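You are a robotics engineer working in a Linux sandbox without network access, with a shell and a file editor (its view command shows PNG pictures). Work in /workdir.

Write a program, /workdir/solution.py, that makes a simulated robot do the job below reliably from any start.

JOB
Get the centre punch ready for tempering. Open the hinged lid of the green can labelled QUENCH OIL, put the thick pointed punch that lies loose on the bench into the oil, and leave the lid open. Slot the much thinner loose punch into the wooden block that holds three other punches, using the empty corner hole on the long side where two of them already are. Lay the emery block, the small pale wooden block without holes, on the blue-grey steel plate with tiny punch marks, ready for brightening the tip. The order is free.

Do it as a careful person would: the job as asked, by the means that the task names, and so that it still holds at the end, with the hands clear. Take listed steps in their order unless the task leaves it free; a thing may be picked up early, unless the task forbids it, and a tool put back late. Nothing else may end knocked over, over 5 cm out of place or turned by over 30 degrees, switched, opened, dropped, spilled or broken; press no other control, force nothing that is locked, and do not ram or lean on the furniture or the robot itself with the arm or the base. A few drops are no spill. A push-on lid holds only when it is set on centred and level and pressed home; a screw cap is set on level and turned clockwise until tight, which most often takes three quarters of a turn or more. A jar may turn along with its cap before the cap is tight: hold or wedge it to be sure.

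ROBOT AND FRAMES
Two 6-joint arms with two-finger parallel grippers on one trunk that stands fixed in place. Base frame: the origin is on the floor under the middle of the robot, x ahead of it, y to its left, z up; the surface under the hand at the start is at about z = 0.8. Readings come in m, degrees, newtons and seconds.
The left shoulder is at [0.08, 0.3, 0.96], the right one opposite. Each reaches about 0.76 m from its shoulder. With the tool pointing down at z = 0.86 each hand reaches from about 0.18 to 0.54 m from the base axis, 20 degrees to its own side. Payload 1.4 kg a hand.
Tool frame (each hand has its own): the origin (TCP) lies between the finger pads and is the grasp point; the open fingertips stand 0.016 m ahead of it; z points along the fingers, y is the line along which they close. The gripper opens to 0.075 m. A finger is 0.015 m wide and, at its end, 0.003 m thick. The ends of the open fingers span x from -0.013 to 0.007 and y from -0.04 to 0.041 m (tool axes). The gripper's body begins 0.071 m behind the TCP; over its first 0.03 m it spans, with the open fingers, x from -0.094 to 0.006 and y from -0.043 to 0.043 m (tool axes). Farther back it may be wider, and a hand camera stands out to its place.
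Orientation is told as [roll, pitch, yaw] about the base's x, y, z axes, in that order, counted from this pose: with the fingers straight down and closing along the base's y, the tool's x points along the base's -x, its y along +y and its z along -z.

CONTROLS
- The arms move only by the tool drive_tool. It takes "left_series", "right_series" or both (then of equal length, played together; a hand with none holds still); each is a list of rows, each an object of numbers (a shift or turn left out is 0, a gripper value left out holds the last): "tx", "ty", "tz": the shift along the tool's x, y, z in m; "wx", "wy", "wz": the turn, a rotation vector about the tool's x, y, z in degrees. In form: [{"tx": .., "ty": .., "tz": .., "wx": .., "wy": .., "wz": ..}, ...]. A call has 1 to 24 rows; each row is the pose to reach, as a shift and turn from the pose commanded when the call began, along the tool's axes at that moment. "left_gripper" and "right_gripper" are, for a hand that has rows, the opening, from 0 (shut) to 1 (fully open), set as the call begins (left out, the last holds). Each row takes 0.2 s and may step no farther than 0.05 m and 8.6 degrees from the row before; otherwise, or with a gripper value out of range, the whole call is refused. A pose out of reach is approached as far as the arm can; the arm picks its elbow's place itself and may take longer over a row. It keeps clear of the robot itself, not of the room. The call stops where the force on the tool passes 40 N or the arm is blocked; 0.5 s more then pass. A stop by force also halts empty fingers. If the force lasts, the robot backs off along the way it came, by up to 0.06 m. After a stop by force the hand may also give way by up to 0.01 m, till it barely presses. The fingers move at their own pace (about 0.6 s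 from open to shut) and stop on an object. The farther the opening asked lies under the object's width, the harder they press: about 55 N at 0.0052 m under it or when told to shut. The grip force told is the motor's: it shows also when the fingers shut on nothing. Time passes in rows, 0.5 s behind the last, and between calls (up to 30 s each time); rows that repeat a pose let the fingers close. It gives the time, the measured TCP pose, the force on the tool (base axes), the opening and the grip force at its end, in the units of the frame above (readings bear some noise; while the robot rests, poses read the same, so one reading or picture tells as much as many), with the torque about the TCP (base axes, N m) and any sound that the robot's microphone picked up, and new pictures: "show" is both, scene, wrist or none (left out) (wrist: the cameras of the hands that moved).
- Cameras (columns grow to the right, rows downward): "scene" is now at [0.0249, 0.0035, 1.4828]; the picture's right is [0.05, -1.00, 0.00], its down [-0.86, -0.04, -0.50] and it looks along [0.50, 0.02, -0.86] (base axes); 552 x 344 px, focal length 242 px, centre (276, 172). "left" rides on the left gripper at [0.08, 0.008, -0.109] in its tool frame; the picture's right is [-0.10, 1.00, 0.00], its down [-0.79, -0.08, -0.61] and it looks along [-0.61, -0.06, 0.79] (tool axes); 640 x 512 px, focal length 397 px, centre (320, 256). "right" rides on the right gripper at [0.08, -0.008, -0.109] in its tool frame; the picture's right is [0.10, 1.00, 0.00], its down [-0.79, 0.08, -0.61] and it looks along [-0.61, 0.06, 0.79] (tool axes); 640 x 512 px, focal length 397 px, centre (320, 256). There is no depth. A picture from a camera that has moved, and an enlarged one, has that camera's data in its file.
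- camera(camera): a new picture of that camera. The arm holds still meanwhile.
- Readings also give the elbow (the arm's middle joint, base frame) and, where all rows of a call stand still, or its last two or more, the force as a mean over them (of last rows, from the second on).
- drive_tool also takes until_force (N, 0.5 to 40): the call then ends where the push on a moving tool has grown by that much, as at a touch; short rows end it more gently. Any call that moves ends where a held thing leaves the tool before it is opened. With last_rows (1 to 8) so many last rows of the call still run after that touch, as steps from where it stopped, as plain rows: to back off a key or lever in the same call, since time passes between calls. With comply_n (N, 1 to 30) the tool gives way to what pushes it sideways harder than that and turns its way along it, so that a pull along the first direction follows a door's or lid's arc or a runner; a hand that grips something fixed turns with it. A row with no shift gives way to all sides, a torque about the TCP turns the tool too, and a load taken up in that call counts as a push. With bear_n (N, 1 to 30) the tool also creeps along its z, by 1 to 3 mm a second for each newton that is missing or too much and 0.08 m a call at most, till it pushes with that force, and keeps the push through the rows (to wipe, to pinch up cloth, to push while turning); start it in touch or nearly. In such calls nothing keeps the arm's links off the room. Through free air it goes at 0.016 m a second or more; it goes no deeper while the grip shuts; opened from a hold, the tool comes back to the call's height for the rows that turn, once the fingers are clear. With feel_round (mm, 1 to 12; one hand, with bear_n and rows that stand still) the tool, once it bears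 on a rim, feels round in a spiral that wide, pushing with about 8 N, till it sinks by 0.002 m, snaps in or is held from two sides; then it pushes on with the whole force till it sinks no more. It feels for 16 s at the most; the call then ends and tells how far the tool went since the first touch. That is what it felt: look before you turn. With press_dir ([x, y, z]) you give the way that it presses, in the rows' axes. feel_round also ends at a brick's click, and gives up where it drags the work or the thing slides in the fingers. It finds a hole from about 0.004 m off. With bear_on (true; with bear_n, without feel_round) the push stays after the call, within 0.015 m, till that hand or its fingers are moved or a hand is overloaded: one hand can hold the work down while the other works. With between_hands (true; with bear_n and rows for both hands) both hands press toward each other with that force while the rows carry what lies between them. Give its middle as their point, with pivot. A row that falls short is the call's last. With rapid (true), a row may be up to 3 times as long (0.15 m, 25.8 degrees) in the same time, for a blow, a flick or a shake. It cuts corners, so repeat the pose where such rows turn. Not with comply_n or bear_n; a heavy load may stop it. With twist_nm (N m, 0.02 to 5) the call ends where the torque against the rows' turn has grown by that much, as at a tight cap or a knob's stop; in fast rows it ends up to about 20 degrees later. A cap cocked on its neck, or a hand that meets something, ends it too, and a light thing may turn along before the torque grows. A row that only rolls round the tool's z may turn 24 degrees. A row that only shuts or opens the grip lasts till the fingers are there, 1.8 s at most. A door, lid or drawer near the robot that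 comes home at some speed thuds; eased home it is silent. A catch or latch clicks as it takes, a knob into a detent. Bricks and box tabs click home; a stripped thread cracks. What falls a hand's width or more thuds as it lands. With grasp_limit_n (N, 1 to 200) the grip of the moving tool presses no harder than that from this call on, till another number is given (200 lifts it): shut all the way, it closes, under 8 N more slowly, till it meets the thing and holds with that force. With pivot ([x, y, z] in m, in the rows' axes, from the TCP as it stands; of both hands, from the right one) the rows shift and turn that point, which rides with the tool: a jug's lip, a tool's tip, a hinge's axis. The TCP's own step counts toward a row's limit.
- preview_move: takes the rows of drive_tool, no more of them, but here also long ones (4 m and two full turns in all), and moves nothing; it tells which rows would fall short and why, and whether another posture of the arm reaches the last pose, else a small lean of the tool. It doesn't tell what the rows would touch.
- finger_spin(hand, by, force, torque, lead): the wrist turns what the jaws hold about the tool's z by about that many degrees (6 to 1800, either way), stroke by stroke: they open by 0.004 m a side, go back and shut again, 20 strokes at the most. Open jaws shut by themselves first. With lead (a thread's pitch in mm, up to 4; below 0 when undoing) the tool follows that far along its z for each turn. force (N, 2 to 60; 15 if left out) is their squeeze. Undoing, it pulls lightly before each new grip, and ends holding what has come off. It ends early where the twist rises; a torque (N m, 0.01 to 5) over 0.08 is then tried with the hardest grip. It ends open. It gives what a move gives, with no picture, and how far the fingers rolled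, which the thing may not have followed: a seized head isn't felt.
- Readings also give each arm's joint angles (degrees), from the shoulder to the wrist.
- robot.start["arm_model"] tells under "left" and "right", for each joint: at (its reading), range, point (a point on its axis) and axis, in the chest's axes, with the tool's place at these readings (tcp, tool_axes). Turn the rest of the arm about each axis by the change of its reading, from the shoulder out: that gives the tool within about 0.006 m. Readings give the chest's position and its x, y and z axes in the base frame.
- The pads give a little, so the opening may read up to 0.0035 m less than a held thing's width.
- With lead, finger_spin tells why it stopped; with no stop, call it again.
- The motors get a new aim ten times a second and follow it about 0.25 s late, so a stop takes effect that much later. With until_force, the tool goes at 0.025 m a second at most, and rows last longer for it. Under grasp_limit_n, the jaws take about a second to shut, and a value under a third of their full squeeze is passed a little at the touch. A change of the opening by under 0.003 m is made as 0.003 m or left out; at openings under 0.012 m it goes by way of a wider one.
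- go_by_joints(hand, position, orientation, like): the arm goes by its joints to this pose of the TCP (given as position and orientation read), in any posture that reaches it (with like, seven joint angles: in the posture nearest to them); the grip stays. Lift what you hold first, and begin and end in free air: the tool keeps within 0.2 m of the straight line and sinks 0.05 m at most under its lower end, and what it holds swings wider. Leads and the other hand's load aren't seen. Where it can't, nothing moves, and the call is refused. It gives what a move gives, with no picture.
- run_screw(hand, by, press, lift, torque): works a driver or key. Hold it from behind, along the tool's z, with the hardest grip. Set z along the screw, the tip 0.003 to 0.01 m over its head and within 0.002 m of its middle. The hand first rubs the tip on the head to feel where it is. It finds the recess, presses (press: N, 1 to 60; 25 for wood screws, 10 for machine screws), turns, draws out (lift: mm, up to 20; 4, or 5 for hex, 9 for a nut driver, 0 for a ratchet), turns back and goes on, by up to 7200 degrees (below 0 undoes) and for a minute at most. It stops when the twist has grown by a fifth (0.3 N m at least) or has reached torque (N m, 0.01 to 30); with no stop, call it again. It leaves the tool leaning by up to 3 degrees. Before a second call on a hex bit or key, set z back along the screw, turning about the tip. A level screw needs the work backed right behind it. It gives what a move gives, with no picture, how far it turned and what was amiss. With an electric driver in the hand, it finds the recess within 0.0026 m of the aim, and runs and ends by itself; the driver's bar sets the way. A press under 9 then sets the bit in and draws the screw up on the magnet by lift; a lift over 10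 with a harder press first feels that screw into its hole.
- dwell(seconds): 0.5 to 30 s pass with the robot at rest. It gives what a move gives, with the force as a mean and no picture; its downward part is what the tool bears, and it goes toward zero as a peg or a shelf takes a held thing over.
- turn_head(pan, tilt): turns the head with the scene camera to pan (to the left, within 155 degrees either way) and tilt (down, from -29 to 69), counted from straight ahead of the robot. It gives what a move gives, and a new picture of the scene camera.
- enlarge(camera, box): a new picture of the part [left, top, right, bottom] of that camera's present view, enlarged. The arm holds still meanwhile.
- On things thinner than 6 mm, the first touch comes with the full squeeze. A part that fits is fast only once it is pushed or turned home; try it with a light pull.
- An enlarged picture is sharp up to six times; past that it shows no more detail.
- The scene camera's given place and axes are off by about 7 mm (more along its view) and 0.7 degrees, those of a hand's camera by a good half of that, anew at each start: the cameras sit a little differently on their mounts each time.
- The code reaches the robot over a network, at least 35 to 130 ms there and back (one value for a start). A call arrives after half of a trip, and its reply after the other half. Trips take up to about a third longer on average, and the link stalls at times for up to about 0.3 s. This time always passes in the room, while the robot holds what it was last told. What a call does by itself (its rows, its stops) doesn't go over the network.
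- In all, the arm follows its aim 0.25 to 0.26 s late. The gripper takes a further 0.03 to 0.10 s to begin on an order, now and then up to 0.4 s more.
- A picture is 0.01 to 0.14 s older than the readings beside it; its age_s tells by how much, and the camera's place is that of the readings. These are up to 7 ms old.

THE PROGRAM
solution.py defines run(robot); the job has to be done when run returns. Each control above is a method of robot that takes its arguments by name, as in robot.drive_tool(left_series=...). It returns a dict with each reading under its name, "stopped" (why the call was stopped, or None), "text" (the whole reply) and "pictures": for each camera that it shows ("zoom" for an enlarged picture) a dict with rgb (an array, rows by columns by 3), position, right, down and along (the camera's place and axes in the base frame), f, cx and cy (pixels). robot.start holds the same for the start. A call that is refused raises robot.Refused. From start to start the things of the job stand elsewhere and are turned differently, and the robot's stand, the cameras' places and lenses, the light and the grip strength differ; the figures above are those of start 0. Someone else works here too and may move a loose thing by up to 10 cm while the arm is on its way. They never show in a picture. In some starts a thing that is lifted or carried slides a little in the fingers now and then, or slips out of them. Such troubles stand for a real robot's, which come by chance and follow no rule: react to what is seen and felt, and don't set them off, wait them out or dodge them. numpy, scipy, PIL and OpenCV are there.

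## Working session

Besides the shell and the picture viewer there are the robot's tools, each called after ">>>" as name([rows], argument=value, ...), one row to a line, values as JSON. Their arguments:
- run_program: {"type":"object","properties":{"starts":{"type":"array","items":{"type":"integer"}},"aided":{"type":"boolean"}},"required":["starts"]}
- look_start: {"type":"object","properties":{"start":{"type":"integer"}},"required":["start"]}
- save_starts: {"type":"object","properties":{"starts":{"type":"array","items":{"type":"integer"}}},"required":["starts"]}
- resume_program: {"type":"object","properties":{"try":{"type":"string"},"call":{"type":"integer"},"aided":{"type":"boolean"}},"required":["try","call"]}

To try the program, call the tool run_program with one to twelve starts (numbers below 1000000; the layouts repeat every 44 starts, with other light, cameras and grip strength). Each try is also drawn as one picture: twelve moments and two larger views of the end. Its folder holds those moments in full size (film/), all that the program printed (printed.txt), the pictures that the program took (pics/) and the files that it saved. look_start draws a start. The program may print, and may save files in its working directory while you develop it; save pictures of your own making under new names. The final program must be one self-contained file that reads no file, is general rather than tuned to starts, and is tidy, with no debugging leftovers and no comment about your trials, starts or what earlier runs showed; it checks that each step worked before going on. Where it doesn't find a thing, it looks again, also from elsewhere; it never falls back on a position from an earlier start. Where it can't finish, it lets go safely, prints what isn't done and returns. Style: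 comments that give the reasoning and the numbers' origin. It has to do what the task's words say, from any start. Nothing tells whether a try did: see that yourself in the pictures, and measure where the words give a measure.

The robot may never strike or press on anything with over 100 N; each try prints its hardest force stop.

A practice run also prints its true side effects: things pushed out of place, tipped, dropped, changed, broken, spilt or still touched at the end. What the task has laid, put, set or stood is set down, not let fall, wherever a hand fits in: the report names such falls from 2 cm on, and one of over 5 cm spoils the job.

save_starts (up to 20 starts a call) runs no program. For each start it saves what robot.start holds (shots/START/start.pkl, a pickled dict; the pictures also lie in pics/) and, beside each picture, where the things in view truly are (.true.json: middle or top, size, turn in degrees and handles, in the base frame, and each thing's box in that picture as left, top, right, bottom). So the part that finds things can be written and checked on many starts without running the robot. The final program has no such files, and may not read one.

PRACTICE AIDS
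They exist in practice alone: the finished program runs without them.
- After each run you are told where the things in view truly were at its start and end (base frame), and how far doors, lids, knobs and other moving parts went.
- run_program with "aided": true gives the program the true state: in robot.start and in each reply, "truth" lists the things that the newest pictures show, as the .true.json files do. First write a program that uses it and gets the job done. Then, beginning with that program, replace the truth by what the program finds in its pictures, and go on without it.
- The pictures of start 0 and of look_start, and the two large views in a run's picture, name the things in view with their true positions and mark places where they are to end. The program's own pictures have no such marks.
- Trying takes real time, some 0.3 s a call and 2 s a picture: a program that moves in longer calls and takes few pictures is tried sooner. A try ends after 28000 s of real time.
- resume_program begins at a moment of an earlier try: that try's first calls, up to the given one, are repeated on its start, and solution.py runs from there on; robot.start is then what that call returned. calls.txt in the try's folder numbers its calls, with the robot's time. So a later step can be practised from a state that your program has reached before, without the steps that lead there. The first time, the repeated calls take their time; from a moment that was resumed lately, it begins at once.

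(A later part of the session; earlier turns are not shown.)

```bash
cd /workdir; sed -n 1000,1480p solution.py
```

```text
        change = step * trials[best] @ freedoms
        centre, axes = centre + change[:3], Rotation.from_rotvec(change[3:]).as_matrix() @ axes
    return centre, axes, support[best][seen[best]].mean() if seen[best].any() else 0.0, seen[best].mean()


def blobs(view, kind, area, count):
    """Places and yaws (up to half a turn) where a patch of the kind's colour and size stands alone."""
    cell, levels = 0.002, [BENCH_Z + 0.008]
    if kind == "can":
        cell, levels, size = 0.004, [CAN_FLOOR_Z + 0.01, LID_Z], (0.1, 0.1)
    elif kind in SHANK:
        size = (0.095, SIZE[kind][1])
    else:
        cell, levels, size = 0.003, [BENCH_Z + share * SIZE[kind][2] for share in (0.1, 1)], SIZE[kind][:2]
    plans = [Plan(view, z, cell, area) for z in levels]
    like = np.min([np.where(plan.valid, likeness(kind, plan.rgb), 0.25) for plan in plans], 0).astype(np.float32)
    offsets = np.moveaxis(np.mgrid[-30:31, -30:31], 0, -1) * cell
    yaws = np.arange(0, 180, 180 if kind == "can" else 10) * DEG
    responses = []
    for yaw in yaws:
        along, across = np.moveaxis(offsets @ turn(2, yaw)[:2, :2], -1, 0)
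        inside, *flanks = (cv2.filter2D(like, -1, patch / patch.sum(), borderType=cv2.BORDER_CONSTANT) for patch in (
            (abs(along) < size[0] / 2) & (abs(across - middle) < half) for middle, half in
            ((0, size[1] / 2), (0.6 * size[1] + 0.005, 0.004), (-0.6 * size[1] - 0.005, 0.004))))
        responses.append(inside - np.max(flanks, 0))
    response, which = np.max(responses, 0), np.argmax(responses, 0)
    for _ in range(count):
        _, best, _, (j, i) = cv2.minMaxLoc(response)
        if best < 0.12:
            return
        yield plans[0].points[i, j], yaws[which[i, j]]
        cv2.circle(response, (j, i), int(max(size) / 2 / cell), 0, -1)


def share_like(view, kind, points):
    """The mean likeness at those of the points that are in view, or None."""
    pixels = view.project(points)
    seen = sample(view.valid.astype(np.uint8), pixels) > 0
    return likeness(kind, sample(view.rgb, pixels))[seen].mean() if seen.any() else None


def colour_lead(view, thing, centre, axes):
    """How much better the colours suit the thing inside its outline than next to it."""
    kind, flanks = thing.kind, []
    if kind == "can":
        inside = np.concatenate([ring(0.03, z - BENCH_Z) for z in (0.82, 0.84, 0.94, 0.96)])
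    elif kind == "rack":    # wood shows in the empty holes only
        inside = np.concatenate([ring(0.008, RACK[2] / 2, x, y) for x, y in EMPTY_HOLES * [1, thing.detail]])
    elif kind in SHANK:
        radius, along = SIZE[kind][1] / 2, np.linspace(-0.04, 0.015, 8)
        inside = np.concatenate([ring(0.8 * radius, x)[:, ::-1] for x in along])
        side = unit(np.cross(axes[:, 0], view.position - centre)) @ axes
        flanks = [np.outer(along, [1, 0, 0]) + sign * (radius + 0.005) * side for sign in (1, -1)]
    else:
        inside = np.stack(grid(np.linspace(-0.45, 0.45, 11), np.linspace(-0.44, 0.44, 9), [0.5]), 1) * SIZE[kind]
        # So that the block doesn't hide them, they lie low before the near end and high behind the far one.
        far = np.sign((centre - view.position) @ axes[:, 0])
        flanks = [np.stack(grid([0.7 * end], np.linspace(-0.3, 0.3, 5), [0.5 * end * far]), 1) * SIZE[kind]
                  for end in (-1, 1)]
    inside, *flanks = (share_like(view, kind, centre + probes @ axes.T) or 0.0 for probes in [inside] + flanks)
    return inside - (np.mean(flanks) if flanks else 0.0)


def tip_brightness(view, kind, centre, axes):
    """By how much a punch's tip end is lighter than its head end; the tips are polished."""
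    probes = np.concatenate([ring(0.3 * SIZE[kind][1], x)[:, ::-1] for x in np.arange(0.026, 0.053, 0.004)])
    tip, head = (sample(view.rgb, view.project(centre + sign * probes @ axes.T))[:, 0].mean() for sign in (1, -1))
    return np.clip(tip - head, -1, 0.5)


def refined(view, thing, reach):
    """A thing fitted to a toned view, its score, and the share of its outline in view."""
    # It slides and turns on the bench. Its distance is left free as well, as the
    # camera's height is uncertain, and is then put right along the line of sight.
    freedoms = np.array([[1, 0, 0, 0, 0, 0], [0, 1, 0, 0, 0, 0], [0, 0, 0, 0, 0, 20],
                         [*(thing.centre - view.position) * 3, 0, 0, 0]])
    model = pieces(thing.kind, thing.detail)
    centre, axes, support, share = fit(view, model, thing.centre, thing.axes, freedoms, reach)
    score = support + 0.3 * colour_lead(view, thing, centre, axes)
    if thing.kind in SHANK:
        score += 0.15 * tip_brightness(view, thing.kind, centre, axes)
    x, y, _ = view.on_level(view.project(centre), thing.centre[2])
    return replace(thing, x=x, y=y, yaw=np.arctan2(axes[1, 0], axes[0, 0])), score, share


def candidates(view, kind, area, known):
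    """Fits for a kind of thing, wherever the area has a patch of its colour."""
    for spot, yaw in blobs(view, kind, area, 1 if kind == "can" else 3):
        if kind == "can":   # first the wall, then the square foot, then the knob's side of it
            can = refined(view, Thing(kind, *spot[:2], 0.0), 0.025)[0]
            feet = [refined(view, replace(can, yaw=a), 0.009) for a in np.arange(0, 90, 18) * DEG]
            can = replace(max(feet, key=lambda foot: foot[1])[0], detail=known.detail if known else 0.0)
            guesses = [replace(can, yaw=can.yaw + a) for a in np.arange(0, 360, 90) * DEG]
        elif kind == "rack":
            guesses = [Thing(kind, *spot[:2], yaw + a, side) for a in (0, np.pi) for side in (1, -1)]
        elif kind in SHANK:     # the stout part's middle lies 0.008 m behind the punch's
            guesses = [Thing(kind, *(spot + 0.008 * heading(a))[:2], a) for a in (yaw, yaw + np.pi)]
        else:
            guesses = [Thing(kind, *spot[:2], yaw)]
        yield from (refined(view, guess, 0.004 if kind == "can" else 0.012) for guess in guesses)


# The things themselves score 0.7 to 1; the brush, the wax tin and stains stay below
# these marks. A vacated spot of bench scores 0.2 to 0.4.
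LEAST_SCORE = {"can": 0.62, "rack": 0.68, "emery": 0.75, "plate": 0.55, "thick": 0.6, "thin": 0.6}
STILL_THERE = 0.5
SAME_PLACE = 0.008      # two views of an unmoved thing differ by less


def find(view, kind, area=None, known=None):
    """The best match for a kind of thing, in the area or near its known pose, or None.
    A match at the known pose is favoured, and leaves that pose as it is if much of it is hidden."""
    fits = [refined(view, known, reach) for reach in (0.004, 0.009, 0.02)] if known else []
    if area is not None:
        fits += candidates(view, kind, area, known)
    matches = []
    for thing, score, share in fits:
        if known and thing.apart(known) < SAME_PLACE:
            if score > STILL_THERE and share > 0.2:
                matches.append((score + 0.08, thing if share > 0.7 else known))
        elif score > LEAST_SCORE[kind] and share > 0.55:
            matches.append((score, thing))
    return max(matches, key=lambda match: match[0], default=(0.0, None))[1]


def lid_angle(view, can):
    """How far the lid is open, or None if the view doesn't tell. Let go, it either
    falls shut or stands at 75 degrees or more."""
    def support(angle, count):
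        model = pieces("can", angle)[:count]
        *_, edges, share = fit(view, model, can.centre, can.axes, np.eye(6)[:2], 0.002)
        return edges * (share > 0.5)

    angles = np.arange(75, 106, 3) * DEG
    knob, standing = support(0.0, 1), [support(angle, 2) for angle in angles]
    mouth = np.median(sample(view.rgb, view.project(can.at(0, 0, LID_Z) + ring(0.03, 0)))[:, 0])
    # A shut lid is nearly as light as the bench (-0.1 to -0.3) and its knob has a support
    # of 0.6. The oil, or a standing lid before it, is dark (-0.7 or less); that lid's support is 0.5.
    if mouth > -0.47:
        return 0.0 if knob > 0.45 else None
    return angles[np.argmax(standing)] if max(standing) > 0.4 else None


def hole_filled(view, rack):
    """Whether something stands in the goal hole, or None if the hole is out of view."""
    probes = goal_hole(rack) + np.concatenate([ring(r, 0) for r in (0.004, 0.008, 0.011)])
    if (sample(view.valid.astype(np.uint8), view.project(probes)) > 0).mean() < 0.9:
        return None
    return share_like(view, "rack", probes) < 0.8


# ------------------------------------------------------------------ planning

LEAST_SLACK = 2 * DEG


def strain(arm, pos, rot, gap, shapes, least_room, ample_room=0.02, **options):
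    """Joint angles for tool poses, and a cost for each: none with room to spare
    round the hand and in the joints, infinite where either runs out."""
    pos = np.broadcast_to(pos, rot.shape[:-1])
    q, slack = arm.solve(pos, rot)
    usable = (slack > LEAST_SLACK) & (q[..., 0] < MOST_INWARD)
    room = np.full(slack.shape, -1.0)
    room[usable] = clearance(arm, q[usable], gap, shapes, **options)
    cost = (np.maximum(1 - slack / (14 * DEG), 0)**2
            + 1.5 * np.maximum((ample_room - room) / (ample_room - least_room), 0)**2)
    return q, np.where(room > least_room, cost, np.inf)


# The middle of the finger pads, where the knob's head is to lie.
KNOB_PINCH = np.array([-0.004, 0, 0.002])
KNOB_GAP = 0.045


def knob_grip(can, angle, spin, tilt):
    """The tool pinching the knob's head across, spun about and tilted from its axis."""
    hinge, axes = lid_frame(can, angle)
    rot = axes @ tool_axes(spin, tilt)
    return hinge + apply(axes, KNOB_MIDDLE) - apply(rot, KNOB_PINCH), rot


def plan_lid(arm, can, shapes, last=100 * DEG):
    """The cheapest way to swing the lid by its knob, as far as the arm can.

    The head is round, so it can spin and tilt between the pads as the lid
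    turns; each 5 degrees of the lid may take 10 of either. Returns the cost and
    rows of lid angle, spin and tilt.
    """
    spins, tilts = np.arange(-180, 180, 10) * DEG, np.arange(-50, 101, 10) * DEG
    spin, tilt = np.meshgrid(spins, tilts, indexing="ij")
    angles = np.linspace(can.detail, last, int(round((last - can.detail) / (5 * DEG))) + 1)
    moves = list(itertools.product((-1, 0, 1), repeat=2))

    def shifted(table, move):
        padded = np.pad(np.roll(table, move[0], 0), [(0, 0), (1, 1)] + [(0, 0)] * (table.ndim - 2),
                        constant_values=np.inf)
        return padded[:, 1 - move[1]:1 - move[1] + len(tilts)]

    def coming_and_going(angle):
        pos, rot = knob_grip(can, angle, spin, tilt)
        around = shapes + can_solids(can) + [lid_solid(can, angle, under=0.02)]
        return strain(arm, pos - 0.04 * rot[..., 2], rot, KNOB_GAP, around, 0.004)[1]

    total, stages, before = coming_and_going(angles[0]), [], None
    for angle in angles:
        around = shapes + can_solids(can) + [lid_solid(can, angle, under=0.02)]
        q, cost = strain(arm, *knob_grip(can, angle, spin, tilt), KNOB_GAP, around, 0.003, 0.012)
        options = [total]
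        if before is not None:
            steps = [abs(shifted(before, move) - q).max(-1) for move in moves]
            options = [np.where(step < 25 * DEG, shifted(total, move) + 0.25 * np.hypot(*move), np.inf)
                       for move, step in zip(moves, steps)]
        total, before = np.min(options, 0) + 0.4 * cost, q
        if not np.isfinite(total).any():
            break
        stages.append((total, np.argmin(options, 0)))
    while stages and not np.isfinite(total := stages[-1][0] + coming_and_going(angles[len(stages) - 1])).any():
        stages.pop()
    if len(stages) < 2:
        return np.inf, np.zeros((1, 3))
    i, j = np.unravel_index(total.argmin(), total.shape)
    rows = []
    for angle, (_, choice) in reversed(list(zip(angles, stages))):
        rows.append((angle, spins[i], tilts[j]))
        move = moves[choice[i, j]]
        i, j = (i - move[0]) % len(spins), j - move[1]
    return total.min(), np.unwrap(rows[::-1], axis=0)


def plan_rim_lift(arm, can, shapes, last=104 * DEG):
    """The cheapest way to lift the lid by its edge and push it over from beneath.

    The lid overhangs the wall by 3 mm. The shut fingers, held flat like a
    chisel, touch the wall below it, slide up, slip in over the rim and follow
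    the lid's arc. Returns the cost and the tool's poses: off the wall, at the
    wall, lifting, two steps in, along the arc, and drawn back.
    """
    bearing, dip, roll, swing = grid(np.arange(-75, 76, 5) * DEG, np.array([0, 8, 16]) * DEG,
                                     np.array([-90, 90]) * DEG, np.arange(-30, 31, 15) * DEG)
    outward = heading(can.yaw + bearing)

    def tool(tip, share=0.0):
        rot = tool_axes(can.yaw + bearing + np.pi + share * swing, np.pi / 2 - dip * (1 - share)) @ turn(2, roll)
        return tip - FINGERTIP_Z * rot[..., 2], rot

    # The tip's distance from the wall and its height over the rim. It is aimed
    # into the wall to keep in touch, and high as the lid weighs it down by 7 mm.
    poses = [tool(can.at(0, 0, CAN_RIM_Z + up) + (CAN_RADIUS + out) * outward) for out, up in (
        (0.03, -0.014), (0.0, -0.014), (-0.002, 0.017), (-0.007, 0.023), (-0.018, 0.029))]
    costs = [strain(arm, *pose, 0.0, shapes, 0.01)[1] for pose in poses]
    on_lid = LID_MIDDLE + 0.025 * heading(bearing) - [0, 0, 0.005]
    for share in np.linspace(0, 1, 12):
        angle = 24 * DEG + share * (last - 24 * DEG)
        hinge, axes = lid_frame(can, angle)
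        poses.append(tool(hinge + on_lid @ axes.T, share))
        # The fingers are to touch the lid, so it is checked a little farther open.
        around = shapes + can_solids(can) + [lid_solid(can, angle + 8 * DEG, over=0.02)]
        costs.append(strain(arm, *poses[-1], 0.0, around, 0.002, 0.008)[1])
    pos, rot = poses[-1]
    poses.append((pos - 0.05 * rot[..., 2], rot))
    costs.append(strain(arm, *poses[-1], 0.0, around, 0.002, 0.008)[1])
    cost = 0.4 * np.sum(costs, 0) + (bearing / (50 * DEG))**2 + abs(swing) + dip
    return cost.min(), [np.array(part)[:, cost.argmin()] for part in zip(*poses)]


@dataclass
class Hold:
    """Where a held thing's middle and axes lie in the tool's axes; one or many."""
    kind: str
    centre: np.ndarray
    axes: np.ndarray

    def tool(self, centre, axes):
        """The tool's pose that puts the thing at this one."""
        rot = axes @ flip(self.axes)
        return centre - apply(rot, self.centre), rot

    def __getitem__(self, index):
        return Hold(self.kind, self.centre[index], self.axes[index])

    @property
    def points(self):
        along, across, up = grid(np.linspace(-0.5, 0.5, 7), [-0.5, 0.5], [-0.5, 0.5])
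        return self.centre[..., None, :] + (np.c_[along, across, up] * SIZE[self.kind]) @ flip(self.axes)


# Per thing: the fingertips' height over the bench, and the grip's places along it, from the middle.
TAKE_HEIGHT = {"thin": 0.002, "thick": 0.003, "emery": 0.005}
TAKE_SHIFTS = {"thin": np.arange(-0.02, 0.016, 0.005), "thick": np.arange(-0.035, 0.021, 0.011),
               "emery": np.arange(-0.036, 0.037, 0.012)}
LIFT = 0.06 * UP
# The fingers open this much more than the thing's width to let it go.
RELEASE_PLAY = 0.022


@dataclass
class Berth:
    """The tool's pose at a set-down, the way in (reversed) and the empty hand's way out."""
    pos: np.ndarray
    rot: np.ndarray
    entry: np.ndarray
    exit: np.ndarray
    final: bool


@dataclass
class Transfer:
    cost: float
    arm: Arm = None
    hold: Hold = None
    berth: Berth = None


def cheapest(transfers):
    return min(transfers, key=lambda transfer: transfer.cost, default=Transfer(np.inf))


def all_holds(kind):
    """The ways to hold a lying thing across its width, and their costs."""
    way, pitch, shift = grid([0, np.pi], np.arange(-30, 53, 5) * DEG, TAKE_SHIFTS[kind])
    rot = tool_axes(way, pitch)
    pos = np.outer(shift, [1, 0, 0]) - apply(rot, [-0.002, 0, 0.011])
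    pos[:, 2] = TAKE_HEIGHT[kind] - SIZE[kind][2] / 2 - (finger_points(0.0) @ flip(rot))[..., 2].min(-1)
    return Hold(kind, -apply(flip(rot), pos), flip(rot)), 0.5 * (pitch / (50 * DEG))**2 + 0.5 * (shift / 0.035)**2


def handling(arm, pos, rot, gap, shapes):
    """The cost of bringing the tool down to a lying thing, and up again."""
    cost = strain(arm, pos, rot, gap, shapes, 0.004, 0.015, tips_on_bench=True)[1]
    for share in (0.5, 1):
        live = np.isfinite(cost)
        cost[live] += 0.5 * strain(arm, pos[live] + share * LIFT, rot[live], gap, shapes, 0.004, 0.015)[1]
    return cost


def takes(arm, holds, thing, shapes):
    """For each hold the best way to come by it: cost, opening and the tool's pose.
    The fingers may come in askew; as they shut, they turn the thing to fit."""
    pos, square = holds.tool(thing.centre, thing.axes)
    options = []
    for skew, (play, extra) in itertools.product(np.array([0, -12, 12, -24, 24]) * DEG, ((0.03, 0.0), (0.016, 1.5))):
        # About 0.035 m of a finger's width lies beside the thing.
        gap = min(SIZE[thing.kind][1] / np.cos(skew) + 0.035 * np.tan(abs(skew)) + play, FULL_GAP)
        rot = turn(2, skew) @ square
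        cost = extra + 6 * abs(skew) + handling(arm, pos, rot, gap, shapes)
        if skew:
            turned = pos[:, None] + holds.points @ flip(rot)
            cost[np.min([shape(turned).min(-1) for shape in shapes], 0) < 0.003] = np.inf
        options.append((cost, np.full(len(cost), gap), pos, rot))
    best = np.argmin([option[0] for option in options], 0), np.arange(len(pos))
    return [np.array(part)[best] for part in zip(*options)]


def upright(spin, tilt, down):
    """A punch's axes when it stands: tip down (1) or head down (-1), tilted in the fingers' plane."""
    return turn(2, spin) @ turn(1, tilt + down * np.pi / 2)


def berths(kind, things):
    """Where a thing may be let go: its middle and axes, the way back out, and a cost."""
    half = SIZE[kind][0] / 2
    if kind == "emery":
        plate = things["plate"]
        skew, along, across = grid(np.arange(-180, 180, 10) * DEG, [-0.015, 0, 0.015], [-0.008, 0, 0.008])
        middle = plate.at(0, 0, BENCH_Z + SIZE["plate"][2] + SIZE[kind][2] / 2)
        centre = middle + np.c_[along, across] @ plate.axes.T[:2]
        cost = 1.5 * np.sin(skew)**2 + abs(along) / 0.01 + abs(across) / 0.005
        return centre, turn(2, plate.yaw + skew), np.tile(0.045 * UP, (len(cost), 1)), cost
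    if kind == "thin":
        # Head down it stands like the others. It is let go upright, or it would tip against the rim.
        spin, down, short = grid(np.arange(-180, 180, 10) * DEG, [-1, 1], [0, 0.007])
        centre = goal_hole(things["rack"]) + np.outer(HOLE_FLOOR_Z - RACK_TOP_Z + half + short, UP)
        entry = np.outer(RACK_TOP_Z - HOLE_FLOOR_Z + 0.02 - short, UP)
        return centre, upright(spin, 0.0, down), entry, 6.0 * (down > 0) + 100 * short
    spin, tilt, down, depth = grid(np.arange(-180, 180, 15) * DEG, np.arange(-24, 25, 12) * DEG, [-1, 1],
                                   np.arange(0.06, 0.13, 0.015))
    axes = upright(spin, tilt, down)
    rise = -down[:, None] * axes[..., 0]
    centre = things["can"].at(0, 0, CAN_RIM_Z) - np.outer(depth / 2, UP) + (half - depth / 2)[:, None] * rise
    return centre, axes, np.outer(depth + 0.02, UP), abs(tilt) + 30 * (0.13 - depth)


def plan_berth(arm, holds, hold_cost, things):
    """The best of the holds together with its set-down at the thing's goal."""
    kind = holds.kind
    shapes = obstacles(things, without=[kind])
    holds, hold_cost = holds[np.isfinite(hold_cost)], hold_cost[np.isfinite(hold_cost)]
    centre, axes, entry, cost = berths(kind, things)
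    pos, rot = holds[:, None].tool(centre, axes)
    cost = hold_cost[:, None] + cost
    gap = SIZE[kind][1] + RELEASE_PLAY
    # Reach is quick to check; the room is then checked for the likeliest only.
    for step in (0, entry):
        cost = np.where(arm.solve(pos + step, rot)[1] > LEAST_SLACK, cost, np.inf)
    ranked = np.argsort(cost, axis=None)[:np.isfinite(cost).sum()]
    best = Transfer(np.inf)
    for first in range(0, len(ranked), 1500):
        i, j = np.unravel_index(ranked[first:first + 1500], cost.shape)
        if cost[i[0], j[0]] > best.cost:
            break
        p, r = pos[i, j], rot[i, j]
        away = entry[j] if kind == "emery" else 0.015 * UP - 0.06 * r[..., 2]
        total = cost[i, j] + strain(arm, p, r, gap, shapes, 0.003, 0.01)[1]
        for step in (entry[j] / 2, entry[j], away):
            live = np.isfinite(total)
            total[live] += 0.4 * strain(arm, (p + step)[live], r[live], gap, shapes, 0.003, 0.015)[1]
        k = total.argmin()
        if total[k] < best.cost:
            best = Transfer(total[k], arm, holds[i[k]], Berth(p[k], r[k], entry[j[k]], away[k], True))
    return best


def free_spots(kind, things, eye):
    """Poses on the bench where a thing can lie clear of the others and in the
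    head camera's sight: middles, axes, and a cost for the way there."""
    bench, thing = things["bench"], things[kind]
    x, y, yaw = grid(bench.x + np.arange(0.08, 0.33, 0.04), bench.y + np.arange(-0.42, 0.43, 0.04),
                     np.arange(0, 360, 20) * DEG)
    centre, axes = np.c_[x, y, np.full(len(x), BENCH_Z + SIZE[kind][2] / 2)], turn(2, yaw)
    body = centre[:, None] + np.linspace(-0.06, 0.06, 5)[:, None] * axes[:, None, :, 0]
    sight_lines = body[:, :, None] + np.linspace(0.04, 0.3, 8)[:, None] * unit(eye - body)[:, :, None]
    usable = body[..., 0].min(1) > bench.x + 0.04
    for shape in obstacles(things, without=[kind]):
        usable &= (shape(body).min(1) > 0.045) & (shape(sight_lines).min((1, 2)) > 0.01)
    return centre[usable], axes[usable], 3 * norm(centre - thing.centre)[usable]


def plan_aside(arm, hold, spots, shapes):
    """The transfer that lays a thing at the cheapest of the spots."""
    centre, axes, cost = spots
    pos, rot = hold.tool(centre, axes)
    cost = cost + handling(arm, pos, rot, SIZE[hold.kind][1] + RELEASE_PLAY, shapes)
    if not np.isfinite(cost).any():
        return Transfer(np.inf)
    k = cost.argmin()
    return Transfer(cost[k], arm, hold, Berth(pos[k], rot[k], LIFT, LIFT, False))


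# Laying a thing down and taking it anew is worth this much strain.
RELAY_COST = 3.0


def plan_transfer(arms, kind, things, eye, failed, then=None):
    """The best way to take a thing to its goal; where no one hold serves well, to a
    spot from which another does. With `then`, the things as they will stand by the
    time it goes to its goal, only such a spot is looked for. Each transfer that
    has `failed` counts against the holds like its own."""
    shapes = obstacles(things, without=[kind])
    holds, base = all_holds(kind)
    costs = {arm: base + takes(arm, holds, things[kind], shapes)[0] for arm in arms}
    for transfer in failed:
        if transfer.hold.kind == kind:
            alike = Rotation.from_matrix(holds.axes @ transfer.hold.axes.T).magnitude() < 12 * DEG
            costs[transfer.arm] += 1.5 * alike
    options = [] if then else [plan_berth(arm, holds, cost, things) for arm, cost in costs.items()]
    if cheapest(options).cost > RELAY_COST + 2:
        later = then or things
        centre, axes, way = free_spots(kind, later, eye)
        # Unlike holds are tried: from either end, in three ranges of pitch.
        groups = list(itertools.product(arms, np.array_split(np.arange(len(base)), 6)))
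        onward = np.full(len(way), np.inf)
        for arm, group in groups:
            last = plan_berth(arm, holds[group], base[group], later)
            if last.arm:
                onward = np.minimum(onward, last.cost + handling(
                    arm, *last.hold.tool(centre, axes), SIZE[kind][1] + 0.03, obstacles(later, without=[kind])))
        usable = np.isfinite(onward)
        for arm, group in groups:
            k = group[costs[arm][group].argmin()]
            if np.isfinite(costs[arm][k]):
                spots = centre[usable], axes[usable], (RELAY_COST + costs[arm][k] + way + onward)[usable]
                options.append(plan_aside(arm, holds[k], spots, shapes))
    return cheapest(options)


# ------------------------------------------------------- looking and moving

# Swung out to the side, the arm leaves the head camera a free view of the bench.
PARK = np.array([-65, -10, 100, 50, 90, 0]) * DEG
HEAD_PAN, HEAD_TILT = 5, 52
```

```bash
cd /workdir; sed -n 1480,2100p solution.py | head -c 29500
```

```text
class Workplace:
    """The robot at the bench: its arms, its chart and what it knows of the things."""

    def __init__(self, robot):
        self.robot = robot
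        self.arms = {hand: Arm(robot, hand) for hand in HANDS}
        self.things = {}
        self.head_error = np.zeros(6)

    def around(self, arm):
        """The shapes that an arm has to keep clear of."""
        return obstacles(self.things, without=[arm.hold.kind] if arm.hold else [])

    def room(self, arm):
        """The arm's clearance, as a function of its joints. A load is also kept back
        from the bench's front edge, so that it can't fall to the floor."""
        shapes = self.around(arm)

        def room(q):
            if not arm.hold:
                return clearance(arm, q, arm.gap, shapes)
            pos, rot = arm.chain.forward(q)
            depth = (pos + apply(rot, arm.hold.centre))[..., 0] - self.things["bench"].x
            return np.minimum(clearance(arm, q, arm.gap, shapes, arm.hold.points), depth - 0.02)
        return room

    def travel(self, arm, goal, margin=0.025):
        """By a free way to joint angles, once the other arm is out of the way."""
        for other in self.arms.values():
            if other is not arm:
                self.park(other)
        self.go(arm, goal, margin)

    def go(self, arm, goal, margin=0.025):
        path = route(arm.q, goal, self.room(arm), margin)
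        arm.trim = np.zeros(6)
        stop = arm.follow(path[1:], 0.14 if arm.hold else 0.2)
        if stop:
            raise Trouble(f"the {arm.hand} arm was stopped on its way: {stop}")
        if not arm.hold:
            arm.learn_drag()

    def park(self, arm):
        if abs(arm.q - PARK).max() > 12 * DEG:
            self.go(arm, PARK)
            arm.grip(FULL_GAP)
            arm.resync()

    def plumb(self, arm, height):
        """Straight up or down by this height, or as far as reach and room allow."""
        pos, rot = arm.pose
        q, slack = arm.solve(pos + np.outer(np.linspace(0, height, int(abs(height) / 0.004) + 1), UP), rot)
        room = clearance(arm, q, arm.gap, self.around(arm), arm.hold and arm.hold.points)
        free = (slack > min(slack[0], LEAST_SLACK) - 0.1 * DEG) & (room > min(room[0], 0.002) - 0.001)
        q = q[np.logical_and.accumulate(free)]
        if len(q) > 1:
            arm.follow(q[1:], 0.08)

    def rise(self, arm):
        """From the start, straight up with open fingers, then up at the shoulder and aside."""
        self.plumb(arm, 0.05)
        top = arm.q - np.array([0, 25, 0, 0, 0, 0]) * DEG
        arm.follow(top[None], 0.15, opening=0.0)
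        arm.follow(np.array([np.r_[top[0], PARK[1:]], PARK]), opening=FULL_GAP)
        arm.resync()

    def head_tiles(self, points):
        """Enlargements of the head camera that cover these points, as one view."""
        size = np.array(self.head.rgb.shape[1::-1])
        pixels = np.clip(self.head.project(points), 0, size - 1)
        # A focal length of 1150 px gives about 1.3 px to the millimetre on the bench.
        tile = np.round(size * self.head.f / 1150).astype(int)
        low, high = pixels.min(0), pixels.max(0)
        counts = np.ceil((high - low + 1) / (tile - 2)).astype(int)
        steps = [np.linspace(a, b - t, n) if n > 1 else [(a + b - t) / 2]
                 for a, b, t, n in zip(low, high, tile, counts)]
        tiles = []
        for corner in itertools.product(*steps):
            corner = np.clip(np.round(corner), 0, size - tile).astype(int)
            if ((pixels >= corner) & (pixels <= corner + tile)).all(1).any():
                reply = self.robot.enlarge(camera="scene", box=np.r_[corner, corner + tile].tolist())
                tiles.append(reply["pictures"]["zoom"])
        return stitch(tiles, self.head)

    def overview(self):
        """With both arms parked, the head's toned view of the bench and of the can up to its open lid."""
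        for arm in self.arms.values():
            self.park(arm)
        bench, can = self.things["bench"], self.things["can"]
        area = work_area(bench, "plate") + [[-0.02, -0.02], [0.06, -0.06]]
        x, y = grid(*(np.linspace(low, high, 20) for low, high in area))
        points = np.r_[np.c_[x, y, np.full(len(x), BENCH_Z)], np.concatenate(placed(replace(can, detail=0.0))),
                       np.concatenate(placed(replace(can, detail=LID_STOP)))]
        view = self.head_tiles(points).nudged(self.head_error)
        return toned(view, bench)

    def match(self, view, close):
        """Where on the chart a hand's view lies; if it may be `close`, that is tried first."""
        chart = Plan(self.chart.nudged(self.head_error), BENCH_Z, 0.001)
        return ((close and bench_matches(view, chart, ((12, 16), (4, 12))))
                or bench_matches(view, chart, ((40, 24), (8, 16), (4, 12))))

    def sight(self, arm):
        """A toned look with the hand's camera; the bench in it trims the arm's calibration."""
        view = hide_fingers(arm.look(), *arm.pose, arm.gap)
        if arm.hold:
            pos, rot = arm.pose
            view = covered(view, [pos + arm.hold.points @ rot.T], 0.004)
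        match = self.match(view, True)
        if match:
            arm.align(view, *match[:2])
        return toned(arm.placed(view), self.things["bench"])

    def hand_views(self, spots):
        """Looks from the hands' cameras at one spot after the other."""
        used = []
        for spot in spots:
            try:
                arm, q = lookout(self.arms.values(), spot, self.things, used)
                self.travel(arm, q)
            except Trouble:
                continue
            view = self.sight(arm)
            used.append(view.position)
            yield view

    def without(self, view, *names):
        """The view with the named things masked out."""
        return covered(view, [piece for name in names if name in self.things for piece in placed(self.things[name])])

    def read_chart(self):
        """Find the bench's edge, the can and the rack on the chart; whether all were there."""
        chart = self.chart.nudged(self.head_error)
        bench = Thing("bench", front_edge(chart), WORKSPACE[1].mean(), 0.0, np.ptp(WORKSPACE[1]) / 2)
        view = toned(chart, bench)
        can = find(view, "can", work_area(bench, "can"))
        rack = can and find(covered(view, placed(can)), "rack", work_area(bench, "rack"))
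        if rack:
            # The bench is free from 0.75 m to the rack's right to 0.29 m to its left.
            self.things = {"bench": replace(bench, y=rack.y - 0.23, detail=0.52), "can": can, "rack": rack}
        return bool(rack)

    def chart_bench(self):
        """Chart the bench with the head camera, turning it if the can or the rack is not in sight."""
        x, y, z = grid(np.arange(0.25, 0.86, 0.03), np.arange(-0.45, 0.65, 0.03), [BENCH_Z, KNOB_Z])
        wanted = (z == BENCH_Z) | ((x > 0.4) & (x < 0.8) & (y > -0.15) & (y < 0.55))
        for pan in (HEAD_PAN, HEAD_PAN + 15, HEAD_PAN - 15):
            self.head = View.of(self.robot.turn_head(pan=pan, tilt=HEAD_TILT)["pictures"]["scene"])
            self.chart = self.head_tiles(np.c_[x, y, z][wanted])
            if self.read_chart():
                return
        raise Trouble("the can and the rack are not to be seen")

    def calibrate_arms(self):
        """Both arms look at the bench from unlike poses. The first looks keep well
        clear of it, as a hand may be 4 cm from where it is read."""
        bench, sightings = self.things["bench"], []
        for arm in self.arms.values():
            centre, first = bench.at(0.25, 0.14 * SIDE[arm.hand], BENCH_Z), len(sightings)
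            for seed in range(6):
                have = len(sightings) - first
                if have >= 9:
                    break
                count, room = (3, 0.08) if have < 2 else (10 - have, 0.045)
                poses = viewpoints(arm, obstacles(self.things), room, centre, np.array([0.17, 0.27]), seed)
                for q in tour(arm.q, poses, count):
                    try:
                        self.travel(arm, q, 0.8 * room)
                    except Trouble:
                        continue
                    view = hide_fingers(arm.look(), *arm.pose, arm.gap)
                    match = self.match(view, have >= 2)
                    if match:
                        pixels, points = (part[np.linspace(0, len(part) - 1, 30).astype(int)] for part in match[:2])
                        sightings.append(Sighting(arm.hand, arm.motor, (pixels - view.centre) / view.f,
                                                  self.chart.nudged(self.head_error).project(points)))
                if len(sightings) > first:
                    self.head_error = calibrate(self.chart, self.arms, sightings)
            if len(sightings) - first < 4:
                raise Trouble(f"the {arm.hand} hand's camera could not be placed on the bench")

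    def prepare(self):
        for arm in self.arms.values():
            self.rise(arm)
        self.chart_bench()
        self.calibrate_arms()
        self.read_chart()


# ------------------------------------------------------------------- the job

STEPS = {"emery": "the emery block laid on the steel plate",
         "thin": "the thin punch slotted into the wooden block",
         "lid": "the lid of the oil can opened",
         "thick": "the centre punch put into the oil"}
NAMES = {"emery": "emery block", "thin": "thin punch", "thick": "centre punch"}
MOST_TRIES = 9


class Job(Workplace):
    def __init__(self, robot):
        super().__init__(robot)
        self.done = set()
        self.released = set()       # things that have been lowered to their goals
        self.doubted = {}           # where things lay that a hand's camera failed to confirm
        self.failed = []            # transfers that went wrong
        self.lid_tries = 0

    # What the bench shows

    def search_spots(self, kind):
        """Where to look for a thing that the head can't see: at its last place, behind
        the can and the rack, then all over the bench."""
        spots = [self.things[kind].centre] if kind in self.things else []
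        for name, behind in (("can", 0.13), ("can", 0.2), ("rack", 0.12)):
            foot = self.things[name].at(0, 0, BENCH_Z)
            spots.append(foot + behind * unit((foot - self.head.position) * [1, 1, 0]))
        bench = self.things["bench"]
        return spots + [bench.at(x, y, BENCH_Z) for x in (0.3, 0.1) for y in (-0.3, -0.1, 0.1, 0.3)]

    def spot(self, view, kind, others):
        """Update a thing from a view in which the others are masked; whether it was seen.
        What a hand knows of a loose thing from close by is kept while the view agrees with it."""
        known = self.things.get(kind)
        seen = find(self.without(view, *others), kind, work_area(self.things["bench"], kind), known)
        if seen and not (kind in NAMES and known and seen.apart(known) < SAME_PLACE):
            self.things[kind] = seen
        return bool(seen)

    def locate(self, view, kind, others):
        """Find a thing in the head's view, or else with the hands' cameras; the view that showed it."""
        for look in itertools.chain([view], self.hand_views(self.search_spots(kind))):
            if self.spot(look, kind, others):
                return look
        self.things.pop(kind, None)
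        return None

    def ask(self, view, question, spot):
        """A question's answer from the head's view, or else from the hands' cameras."""
        for look in itertools.chain([view], self.hand_views([spot] * 2)):
            answer = question(look)
            if answer is not None:
                return answer
        return None

    def lid_is_open(self, view):
        seen = find(view, "can", known=self.things["can"])
        if seen:
            self.things["can"] = seen
        else:
            self.spot(view, "can", [])
        can = self.things["can"]
        angle = self.ask(view, lambda look: lid_angle(look, can), can.centre)
        if angle is not None:
            can.detail = angle
        return can.detail > 85 * DEG

    def emery_is_laid(self, view):
        """Whether the emery block's middle lies at least 0.012 m inside the plate's edges."""
        look = self.locate(view, "emery", ["can", "rack"])
        if not self.locate(view, "plate", ["can", "rack", "emery"]) or not look:
            return False
        # One view doesn't tell how high the block lies: it is on the plate if that puts its middle over it.
        emery, plate = self.things["emery"], self.things["plate"]
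        for lift in (SIZE["plate"][2], 0.0):
            middle = look.on_level(look.project(emery.centre), replace(emery, lift=lift).centre[2])
            self.things["emery"] = Thing("emery", *middle[:2], emery.yaw, lift=lift)
            inside = (np.array(SIZE["plate"]) / 2 - abs((middle - plate.centre) @ plate.axes))[:2].min()
            if lift and inside > 0:
                return inside > 0.012
        return False

    def thick_is_in(self, view):
        """The oil hides the centre punch; it is there if it went into the can and is not on the bench."""
        if "thick" in self.released:
            return not self.spot(view, "thick", ["can", "rack", "plate", "thin"])
        self.locate(view, "thick", ["can", "rack", "plate"])
        return False

    def thin_is_slotted(self, view):
        rack = self.things["rack"]
        if "thin" in self.released and self.ask(
                view, lambda look: hole_filled(self.without(look, "can"), rack), rack.centre):
            self.things["thin"] = Thing("slotted", *goal_hole(rack)[:2], 0.0)
            return True
        if "thin" in self.things and self.things["thin"].kind == "slotted":
            del self.things["thin"]
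        self.locate(view, "thin", ["can", "rack", "plate", "thick"])
        return False

    def survey(self):
        """Find everything afresh, and from that which steps are done."""
        view = self.overview()
        state = {"lid": self.lid_is_open(view)}
        self.spot(view, "rack", ["can"])
        state.update(emery=self.emery_is_laid(view), thick=self.thick_is_in(view), thin=self.thin_is_slotted(view))
        self.done = {step for step in STEPS if state[step]}

    # Taking and setting down

    def slide(self, arm, pos, rot, speed=0.06, **options):
        """Straight to a pose; by how much the tool ends short of it."""
        stop = arm.follow(arm.line(pos, rot), speed, **options)
        if stop:
            raise Trouble(f"the {arm.hand} hand was stopped: {stop}")
        return pos - arm.pose[0]

    def place_exactly(self, arm, pos, rot, speed=0.06):
        self.slide(arm, pos, rot, speed)
        arm.settle(arm.solve(pos, rot)[0])

    def way_to_take(self, arm, hold):
        cost, gap, pos, rot = (part[0] for part in takes(
            arm, hold[None], self.things[hold.kind], obstacles(self.things, without=[hold.kind])))
        if not np.isfinite(cost):
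            raise Trouble(f"the {NAMES[hold.kind]} lies otherwise than planned")
        return gap, pos, rot

    def recheck(self, arm, kind, view):
        """Update a thing from the hand that is about to take it. If it is gone, the
        head must look again; where that finds it unmoved, the head is trusted."""
        thing = self.things[kind]
        others = [name for name in ("can", "rack", "thick", "thin") if name != kind]
        seen = find(self.without(view, *others), kind, thing.centre[:2, None] + [-0.1, 0.1], thing)
        expected = arm.share_in_view(arm.q, np.concatenate(placed(thing))) > 0.45
        if seen and seen.apart(thing) < 0.02:
            self.things[kind] = seen
        elif (seen or expected) and norm(self.doubted.get(kind, np.inf) - thing.centre) > SAME_PLACE:
            self.doubted[kind] = thing.centre
            raise Trouble(f"the {NAMES[kind]} is not where it was")

    def take(self, arm, hold):
        kind = hold.kind
        gap, pos, rot = self.way_to_take(arm, hold)
        # Hover where the camera sees the whole thing: higher up, and to the camera's side.
        up, aside = grid([0.0, 0.02, 0.04], np.arange(0, 0.1, 0.015))
        hovers = pos + LIFT + np.outer(up, UP) + np.outer(aside, unit(rot[:, 0] * [1, 1, 0]))
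        q, cost = strain(arm, hovers, np.tile(rot, (len(up), 1, 1)), gap, obstacles(self.things), 0.003)
        shares = np.array([arm.share_in_view(pose, np.concatenate(placed(self.things[kind]))) for pose in q])
        arm.grip(gap)
        self.travel(arm, q[(cost - 4 * shares + 2 * aside - 2 * up).argmin()])
        self.recheck(arm, kind, self.sight(arm))
        gap, pos, rot = self.way_to_take(arm, hold)
        self.slide(arm, pos + LIFT, rot, 0.08, opening=gap)
        # A last look with the fingertips just over the thing's height.
        self.place_exactly(arm, pos + 0.027 * UP, rot)
        before = self.things[kind].centre
        self.recheck(arm, kind, toned(hide_fingers(arm.look(), *arm.pose, arm.gap), self.things["bench"]))
        if norm(self.things[kind].centre - before) > 0.004:
            _, pos, rot = self.way_to_take(arm, hold)
            self.place_exactly(arm, pos + 0.027 * UP, rot)
        short = self.slide(arm, pos, rot, 0.04)
        if norm(short) > 0.008:
            self.slide(arm, pos + LIFT, rot)
            raise Trouble(f"the fingers did not get down to the {NAMES[kind]}")
        arm.grip(0.0)
        arm.hold = hold
        if not arm.holding():
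            self.let_go(arm, gap)
            self.slide(arm, pos + LIFT, rot)
            raise Trouble(f"the fingers missed the {NAMES[kind]}")
        self.slide(arm, pos + LIFT, rot)

    def let_go(self, arm, opening):
        arm.grip(opening)
        arm.hold = None

    def check_hold(self, arm):
        if not arm.holding():
            raise Trouble(f"the {NAMES[arm.hold.kind]} slipped from the fingers")

    def find_hole(self, arm, berth):
        """Put the thin punch's end 0.012 m into the hole, and return the berth as it then is.
        If it meets the rim, the hand stays behind. A punch that has slid in the
        fingers is off along the pads, so that is the way to try next."""
        forward = unit(berth.rot[:, 2] * [1, 1, 0])
        for shift in (0, -0.011, 0.011):
            above = berth.pos + berth.entry + shift * forward
            if shift:
                self.slide(arm, above, berth.rot)
            arm.settle(arm.solve(above, berth.rot)[0])
            short = self.slide(arm, above - 0.032 * UP, berth.rot, 0.03)
            if short[2] > -0.007:
                # If its heavy head has sagged in the fingers, it will tip toward the hand when let
                # go. Of the 0.007 m of play, 0.002 are left on that side, so that it can't tip far.
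                return replace(berth, pos=berth.pos + (shift - 0.005) * forward)
            self.slide(arm, above, berth.rot)
        raise Trouble("the thin punch met the hole's rim")

    def set_down(self, arm, berth):
        kind = arm.hold.kind
        self.travel(arm, arm.solve(berth.pos + berth.entry, berth.rot)[0])
        self.check_hold(arm)
        if berth.final:
            berth = self.find_hole(arm, berth) if kind == "thin" else berth
            self.released.add(kind)
        self.slide(arm, berth.pos, berth.rot, 0.04)
        axes = berth.rot @ arm.hold.axes
        x, y, z = berth.pos + berth.rot @ arm.hold.centre
        if kind == "emery" or not berth.final:
            yaw = np.arctan2(axes[1, 0], axes[0, 0])
            self.things[kind] = Thing(kind, x, y, yaw, lift=z - BENCH_Z - SIZE[kind][2] / 2)
        elif kind == "thin":
            self.things[kind] = Thing("slotted", x, y, 0.0)
        else:
            del self.things[kind]
        self.let_go(arm, SIZE[kind][1] + RELEASE_PLAY)
        self.slide(arm, berth.pos + berth.exit, berth.rot)

    def plan(self, kind, things, then=None):
        if kind not in things or (kind == "emery" and "plate" not in things):
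            return Transfer(np.inf)
        return plan_transfer(self.arms.values(), kind, things, self.head.position, self.failed, then)

    def move(self, kind, transfer):
        if not transfer.arm:
            raise Trouble(f"the {NAMES[kind]} is not to be found, or there is no way to move it")
        try:
            self.take(transfer.arm, transfer.hold)
            self.check_hold(transfer.arm)
            self.set_down(transfer.arm, transfer.berth)
        except Trouble:
            self.failed.append(transfer)
            raise

    def lay_aside(self, arm):
        """Lay the load on a free spot, or failing that lower it onto what is beneath."""
        spots = free_spots(arm.hold.kind, self.things, self.head.position)
        aside = plan_aside(arm, arm.hold, spots, self.around(arm))
        try:
            if aside.arm:
                return self.set_down(arm, aside.berth)
        except Trouble as trouble:
            print("Lowering the load where it is:", trouble)
        if arm.holding():
            self.plumb(arm, -0.4)

    def empty_hands(self):
        """After a mishap, put down whatever is still held and forget where a lost thing was."""
        for arm in self.arms.values():
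            if arm.holding():
                self.lay_aside(arm)
            if arm.hold:
                kind, (pos, rot) = arm.hold.kind, arm.pose
                if kind == "thick" and norm((pos + rot @ arm.hold.centre - self.things["can"].centre)[:2]) < CAN_RADIUS:
                    self.released.add(kind)
                self.things.pop(kind, None)
                self.let_go(arm, SIZE[kind][1] + RELEASE_PLAY)
                self.plumb(arm, LIFT[2])

    # The lid

    def open_lid(self):
        can, others = self.things["can"], obstacles(self.things, without=["can"])
        # The centre punch is first moved if the open lid would bar the way to it.
        opened = {**self.things, "can": replace(can, detail=LID_STOP)}
        if not self.plan("thick", opened).arm:
            aside = self.plan("thick", self.things, opened)
            if aside.arm:
                return self.move("thick", aside)
        # By the knob if an arm can swing it all the way, else by the lid's edge.
        ways = []
        for arm in self.arms.values():
            cost, rows = plan_lid(arm, can, others)
            if rows[-1, 0] > 99 * DEG:
                ways.append(((0, cost), self.swing_lid, arm, [rows]))
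            cost, poses = plan_rim_lift(arm, can, obstacles(self.things, without=["can", "bench"]))
            if np.isfinite(cost):
                ways.append(((1, cost), self.lever_lid, arm, poses))
        if not ways:
            raise Trouble("no way to open the lid")
        # After two failures the next best way gets its turn.
        _, opener, arm, plan = sorted(ways, key=lambda way: way[0])[self.lid_tries // 2 % len(ways)]
        self.lid_tries += 1
        return opener(arm, *plan)

    def swing_lid(self, arm, rows):
        """Pinch the knob lightly, so that it can turn between the pads, and follow its arc."""
        can = self.things["can"]
        steps = np.arange(0, len(rows) - 0.9, 0.5)
        pos, rot = knob_grip(can, *(np.interp(steps, np.arange(len(rows)), column) for column in rows.T))
        arm.grip(KNOB_GAP)
        self.travel(arm, arm.solve(pos[0] - 0.04 * rot[0, :, 2], rot[0])[0])
        self.place_exactly(arm, pos[0] - 0.02 * rot[0, :, 2], rot[0])
        self.place_exactly(arm, pos[0], rot[0], 0.04)
        arm.grip(0.0, force=8)
        if abs(arm.gap - 2 * KNOB_RADIUS) < 0.004 and not arm.follow(arm.solve(pos, rot)[0][1:], 0.05):
            can.detail = LID_STOP
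        arm.grip(KNOB_GAP)
        pos, rot = arm.pose
        self.slide(arm, pos - 0.04 * rot[:, 2], rot)

    def lever_lid(self, arm, pos, rot):
        """Feel for the can's wall, lift the lid's edge till the fingers are over the rim, and push it open."""
        inward = unit(pos[1] - pos[0])
        arm.grip(0.0)
        self.travel(arm, arm.solve(pos[0], rot[0])[0])
        self.place_exactly(arm, pos[1] - 0.012 * inward, rot[1])
        # Aimed 6 mm into the wall, the soft arm presses with a few newtons only.
        self.slide(arm, pos[1] + 0.006 * inward, rot[1], 0.02)
        pos = pos + (arm.pose[0] - pos[1]) @ inward * inward
        for _ in range(2):
            short = self.slide(arm, pos[2], rot[2], 0.03)
            if short[2] < 0.01:
                break
            pos[2:5] += (short[2] - 0.008) * UP
        short = self.slide(arm, pos[3], rot[3], 0.03)
        if short @ inward > 0.006 or short[2] > 0.018:
            self.slide(arm, pos[0], rot[0])
            raise Trouble("the fingers did not get under the lid")
        if not arm.follow(arm.solve(pos, rot)[0][4:-1], 0.04):
            self.things["can"].detail = LID_STOP
        self.slide(arm, pos[-1], rot[-1])

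    # The whole

    def next_step(self, tries):
        """The steps take turns of three tries. The open lid can stand in the way,
        so it and the centre punch wait for two turns of the others."""
        ready = [step for step in STEPS if step not in self.done and tries[step] < MOST_TRIES
                 and (step != "thick" or "lid" in self.done)]
        return min(ready, key=lambda step: tries[step] // 3 + 1.5 * (step in ("lid", "thick")), default=None)

    def work(self):
        """Look, do a step, and look again, till nothing is left to try."""
        tries = dict.fromkeys(STEPS, 0)
        for _ in range(len(STEPS) * MOST_TRIES):
            try:
                self.empty_hands()
                self.survey()
                step = self.next_step(tries)
                if not step:
                    return
                # A thing that a whole search has missed uses up a turn.
                tries[step] += 1 if step == "lid" or step in self.things else 3
                if step == "lid":
                    self.open_lid()
                else:
                    self.move(step, self.plan(step, self.things))
            except (Trouble, self.robot.Refused) as trouble:
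                print("Looking again:", trouble)
        self.empty_hands()
        self.survey()


def run(robot):
    job = Job(robot)
    try:
        job.prepare()
        job.work()
    except (Trouble, robot.Refused) as trouble:
        print("Giving up:", trouble)
    missing = [text for step, text in STEPS.items() if step not in job.done]
    print("Not done: " + "; ".join(missing) if missing else "The job is done.")
```

```bash
cd /workdir; f=$(ls shots/*/pics/*scene*.true.json | head -1); python3 -c "
import json,sys
d=json.load(open('$f'))
for t in (d if isinstance(d,list) else d.get('things',d)): print(t)
" | cut -c1-400; for s in 49 50 51 55 62 68; do tail -1 runs/025_start$s/calls.txt; done; head -5 runs/025_start49/calls.txt; ls dev | head -80
```

```text
{'name': 'quench can lid', 'centre': [0.556, 0.017, 0.986], 'handles': [[0.584, 0.015, 1.01]], 'moves': 'turns', 'axis': [-0.06, -1.0, 0.0], 'pivot': [0.495, 0.021, 0.984], 'now': -0.0, 'shut_open': [0.0, 105.0], 'box': [260, 81, 299, 116]}
{'name': 'stout centre punch', 'centre': [0.377, 0.068, 0.811], 'size': [0.116, 0.022, 0.022], 'yaw': 115.0, 'tilt': 0, 'foot_top_z': [0.8, 0.822], 'box': [243, 173, 278, 188]}
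{'name': 'oil quench can', 'centre': [0.554, 0.017, 0.89], 'size': [0.12, 0.12, 0.18], 'yaw': 86.0, 'tilt': 0, 'foot_top_z': [0.8, 0.98], 'box': [260, 106, 297, 154]}
{'name': 'medium pin punch', 'centre': [0.359, 0.298, 0.807], 'size': [0.12, 0.014, 0.014], 'yaw': 58.0, 'tilt': 0, 'foot_top_z': [0.8, 0.814], 'box': [173, 174, 202, 194]}
{'name': 'second punch block hole', 'top': [0.488, 0.289, 0.812], 'size': [0.028, 0.028], 'yaw': -90.0}
{'name': 'emery block', 'centre': [0.46, -0.255, 0.811], 'size': [0.11, 0.042, 0.023], 'yaw': 135.0, 'tilt': 0, 'foot_top_z': [0.8, 0.823], 'box': [345, 148, 371, 177]}
{'name': 'scribed steel plate', 'centre': [0.699, -0.146, 0.806], 'size': [0.1, 0.07, 0.012], 'yaw': 81.0, 'tilt': 0, 'foot_top_z': [0.8, 0.812], 'box': [309, 99, 338, 118]}
{'name': 'medium flat-nosed punch', 'centre': [0.53, 0.289, 0.877], 'size': [0.13, 0.02, 0.02], 'yaw': -7.0, 'tilt': 90, 'foot_top_z': [0.812, 0.942]}
{'name': 'punch block', 'centre': [0.53, 0.31, 0.83], 'size': [0.09, 0.135, 0.06], 'yaw': -90.0, 'tilt': 0, 'foot_top_z': [0.8, 0.86], 'box': [172, 115, 212, 157]}
{'name': 'short flat-nosed punch', 'centre': [0.572, 0.289, 0.872], 'size': [0.12, 0.019, 0.019], 'yaw': -18.0, 'tilt': 90, 'foot_top_z': [0.812, 0.932], 'box': [192, 105, 203, 123]}
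{'name': 'long flat-nosed punch', 'centre': [0.572, 0.331, 0.887], 'size': [0.15, 0.022, 0.022], 'yaw': -17.0, 'tilt': 90, 'foot_top_z': [0.812, 0.962], 'box': [176, 99, 189, 118]}
{'name': 'punch drawer', 'centre': [0.52, 0.489, 0.692], 'handles': [[0.33, 0.49, 0.7]], 'moves': 'slides', 'axis': [-1.0, 0.0, 0.0], 'now': 0.0, 'shut_open': [0.0, 0.33], 'box': [116, 192, 225, 206]}
{'name': 'abrasives drawer', 'centre': [0.52, -0.08, 0.692], 'handles': [[0.33, -0.079, 0.7]], 'moves': 'slides', 'axis': [-1.0, 0.0, 0.0], 'now': 0.0, 'shut_open': [0.0, 0.33], 'box': [225, 197, 385, 212]}
{'name': 'wire brush', 'centre': [0.767, 0.409, 0.814], 'size': [0.266, 0.03, 0.04], 'yaw': -86.0, 'tilt': 83, 'foot_top_z': [0.797, 0.832], 'handles': [[0.749, 0.484, 0.816]], 'box': [179, 85, 216, 96]}
{'name': 'forge gas knob', 'centre': [0.787, -0.288, 0.835], 'handles': [[0.778, -0.288, 0.835]], 'moves': 'turns', 'axis': [1.0, 0.0, 0.0], 'pivot': [0.796, -0.288, 0.835], 'now': 0.0, 'shut_open': [0.0, 160.0], 'box': [355, 82, 366, 94]}
{'name': 'rusty steel plate', 'centre': [0.76, -0.535, 0.805], 'size': [0.13, 0.08, 0.01], 'yaw': -2.0, 'tilt': 0, 'foot_top_z': [0.8, 0.81]}
202 388.6 s enlarge
184 364.8 s enlarge
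198 361.7 s enlarge
200 385.0 s enlarge
236 424.2 s enlarge
191 353.7 s enlarge
1 2.0 s drive_tool
2 4.6 s drive_tool
3 8.8 s drive_tool
4 9.6 s go_by_joints
5 11.6 s drive_tool
build.sh
c26.png
cands.pkl
common.py
devlib.py
e60.py
e61.py
e62.py
ed.py
exp1.py
exp2.py
exp3.py
exp4.py
final.sh
final_v1.py
kin.py
lint.py
m.png
m_all.py
m_body.py
m_data.py
m_job.py
m_lid.py
m_prep.py
mont.py
n.sh
ortho.png
parts
parts_019
parts_021
t1.py
t10.py
t11.py
t12.py
t13.py
t14.py
t15.py
t16.py
t17.py
t18.py
t19.py
t2.py
t20.py
t21.py
t22.py
t23.py
t24.py
t25.py
t26.py
t27.py
t3.py
t30.py
t31.py
t32.py
t33.py
t34.py
t35.py
t36.py
t37.py
t38.py
t39.py
t4.py
t40.py
t41.py
t42.py
t43.py
t44.py
t45.py
t46.py
t47.py
t48.py
t49.py
t5.py
t50.py
t51.py
t52.py
t53.py
t54.py
t6.py
t7.py
```

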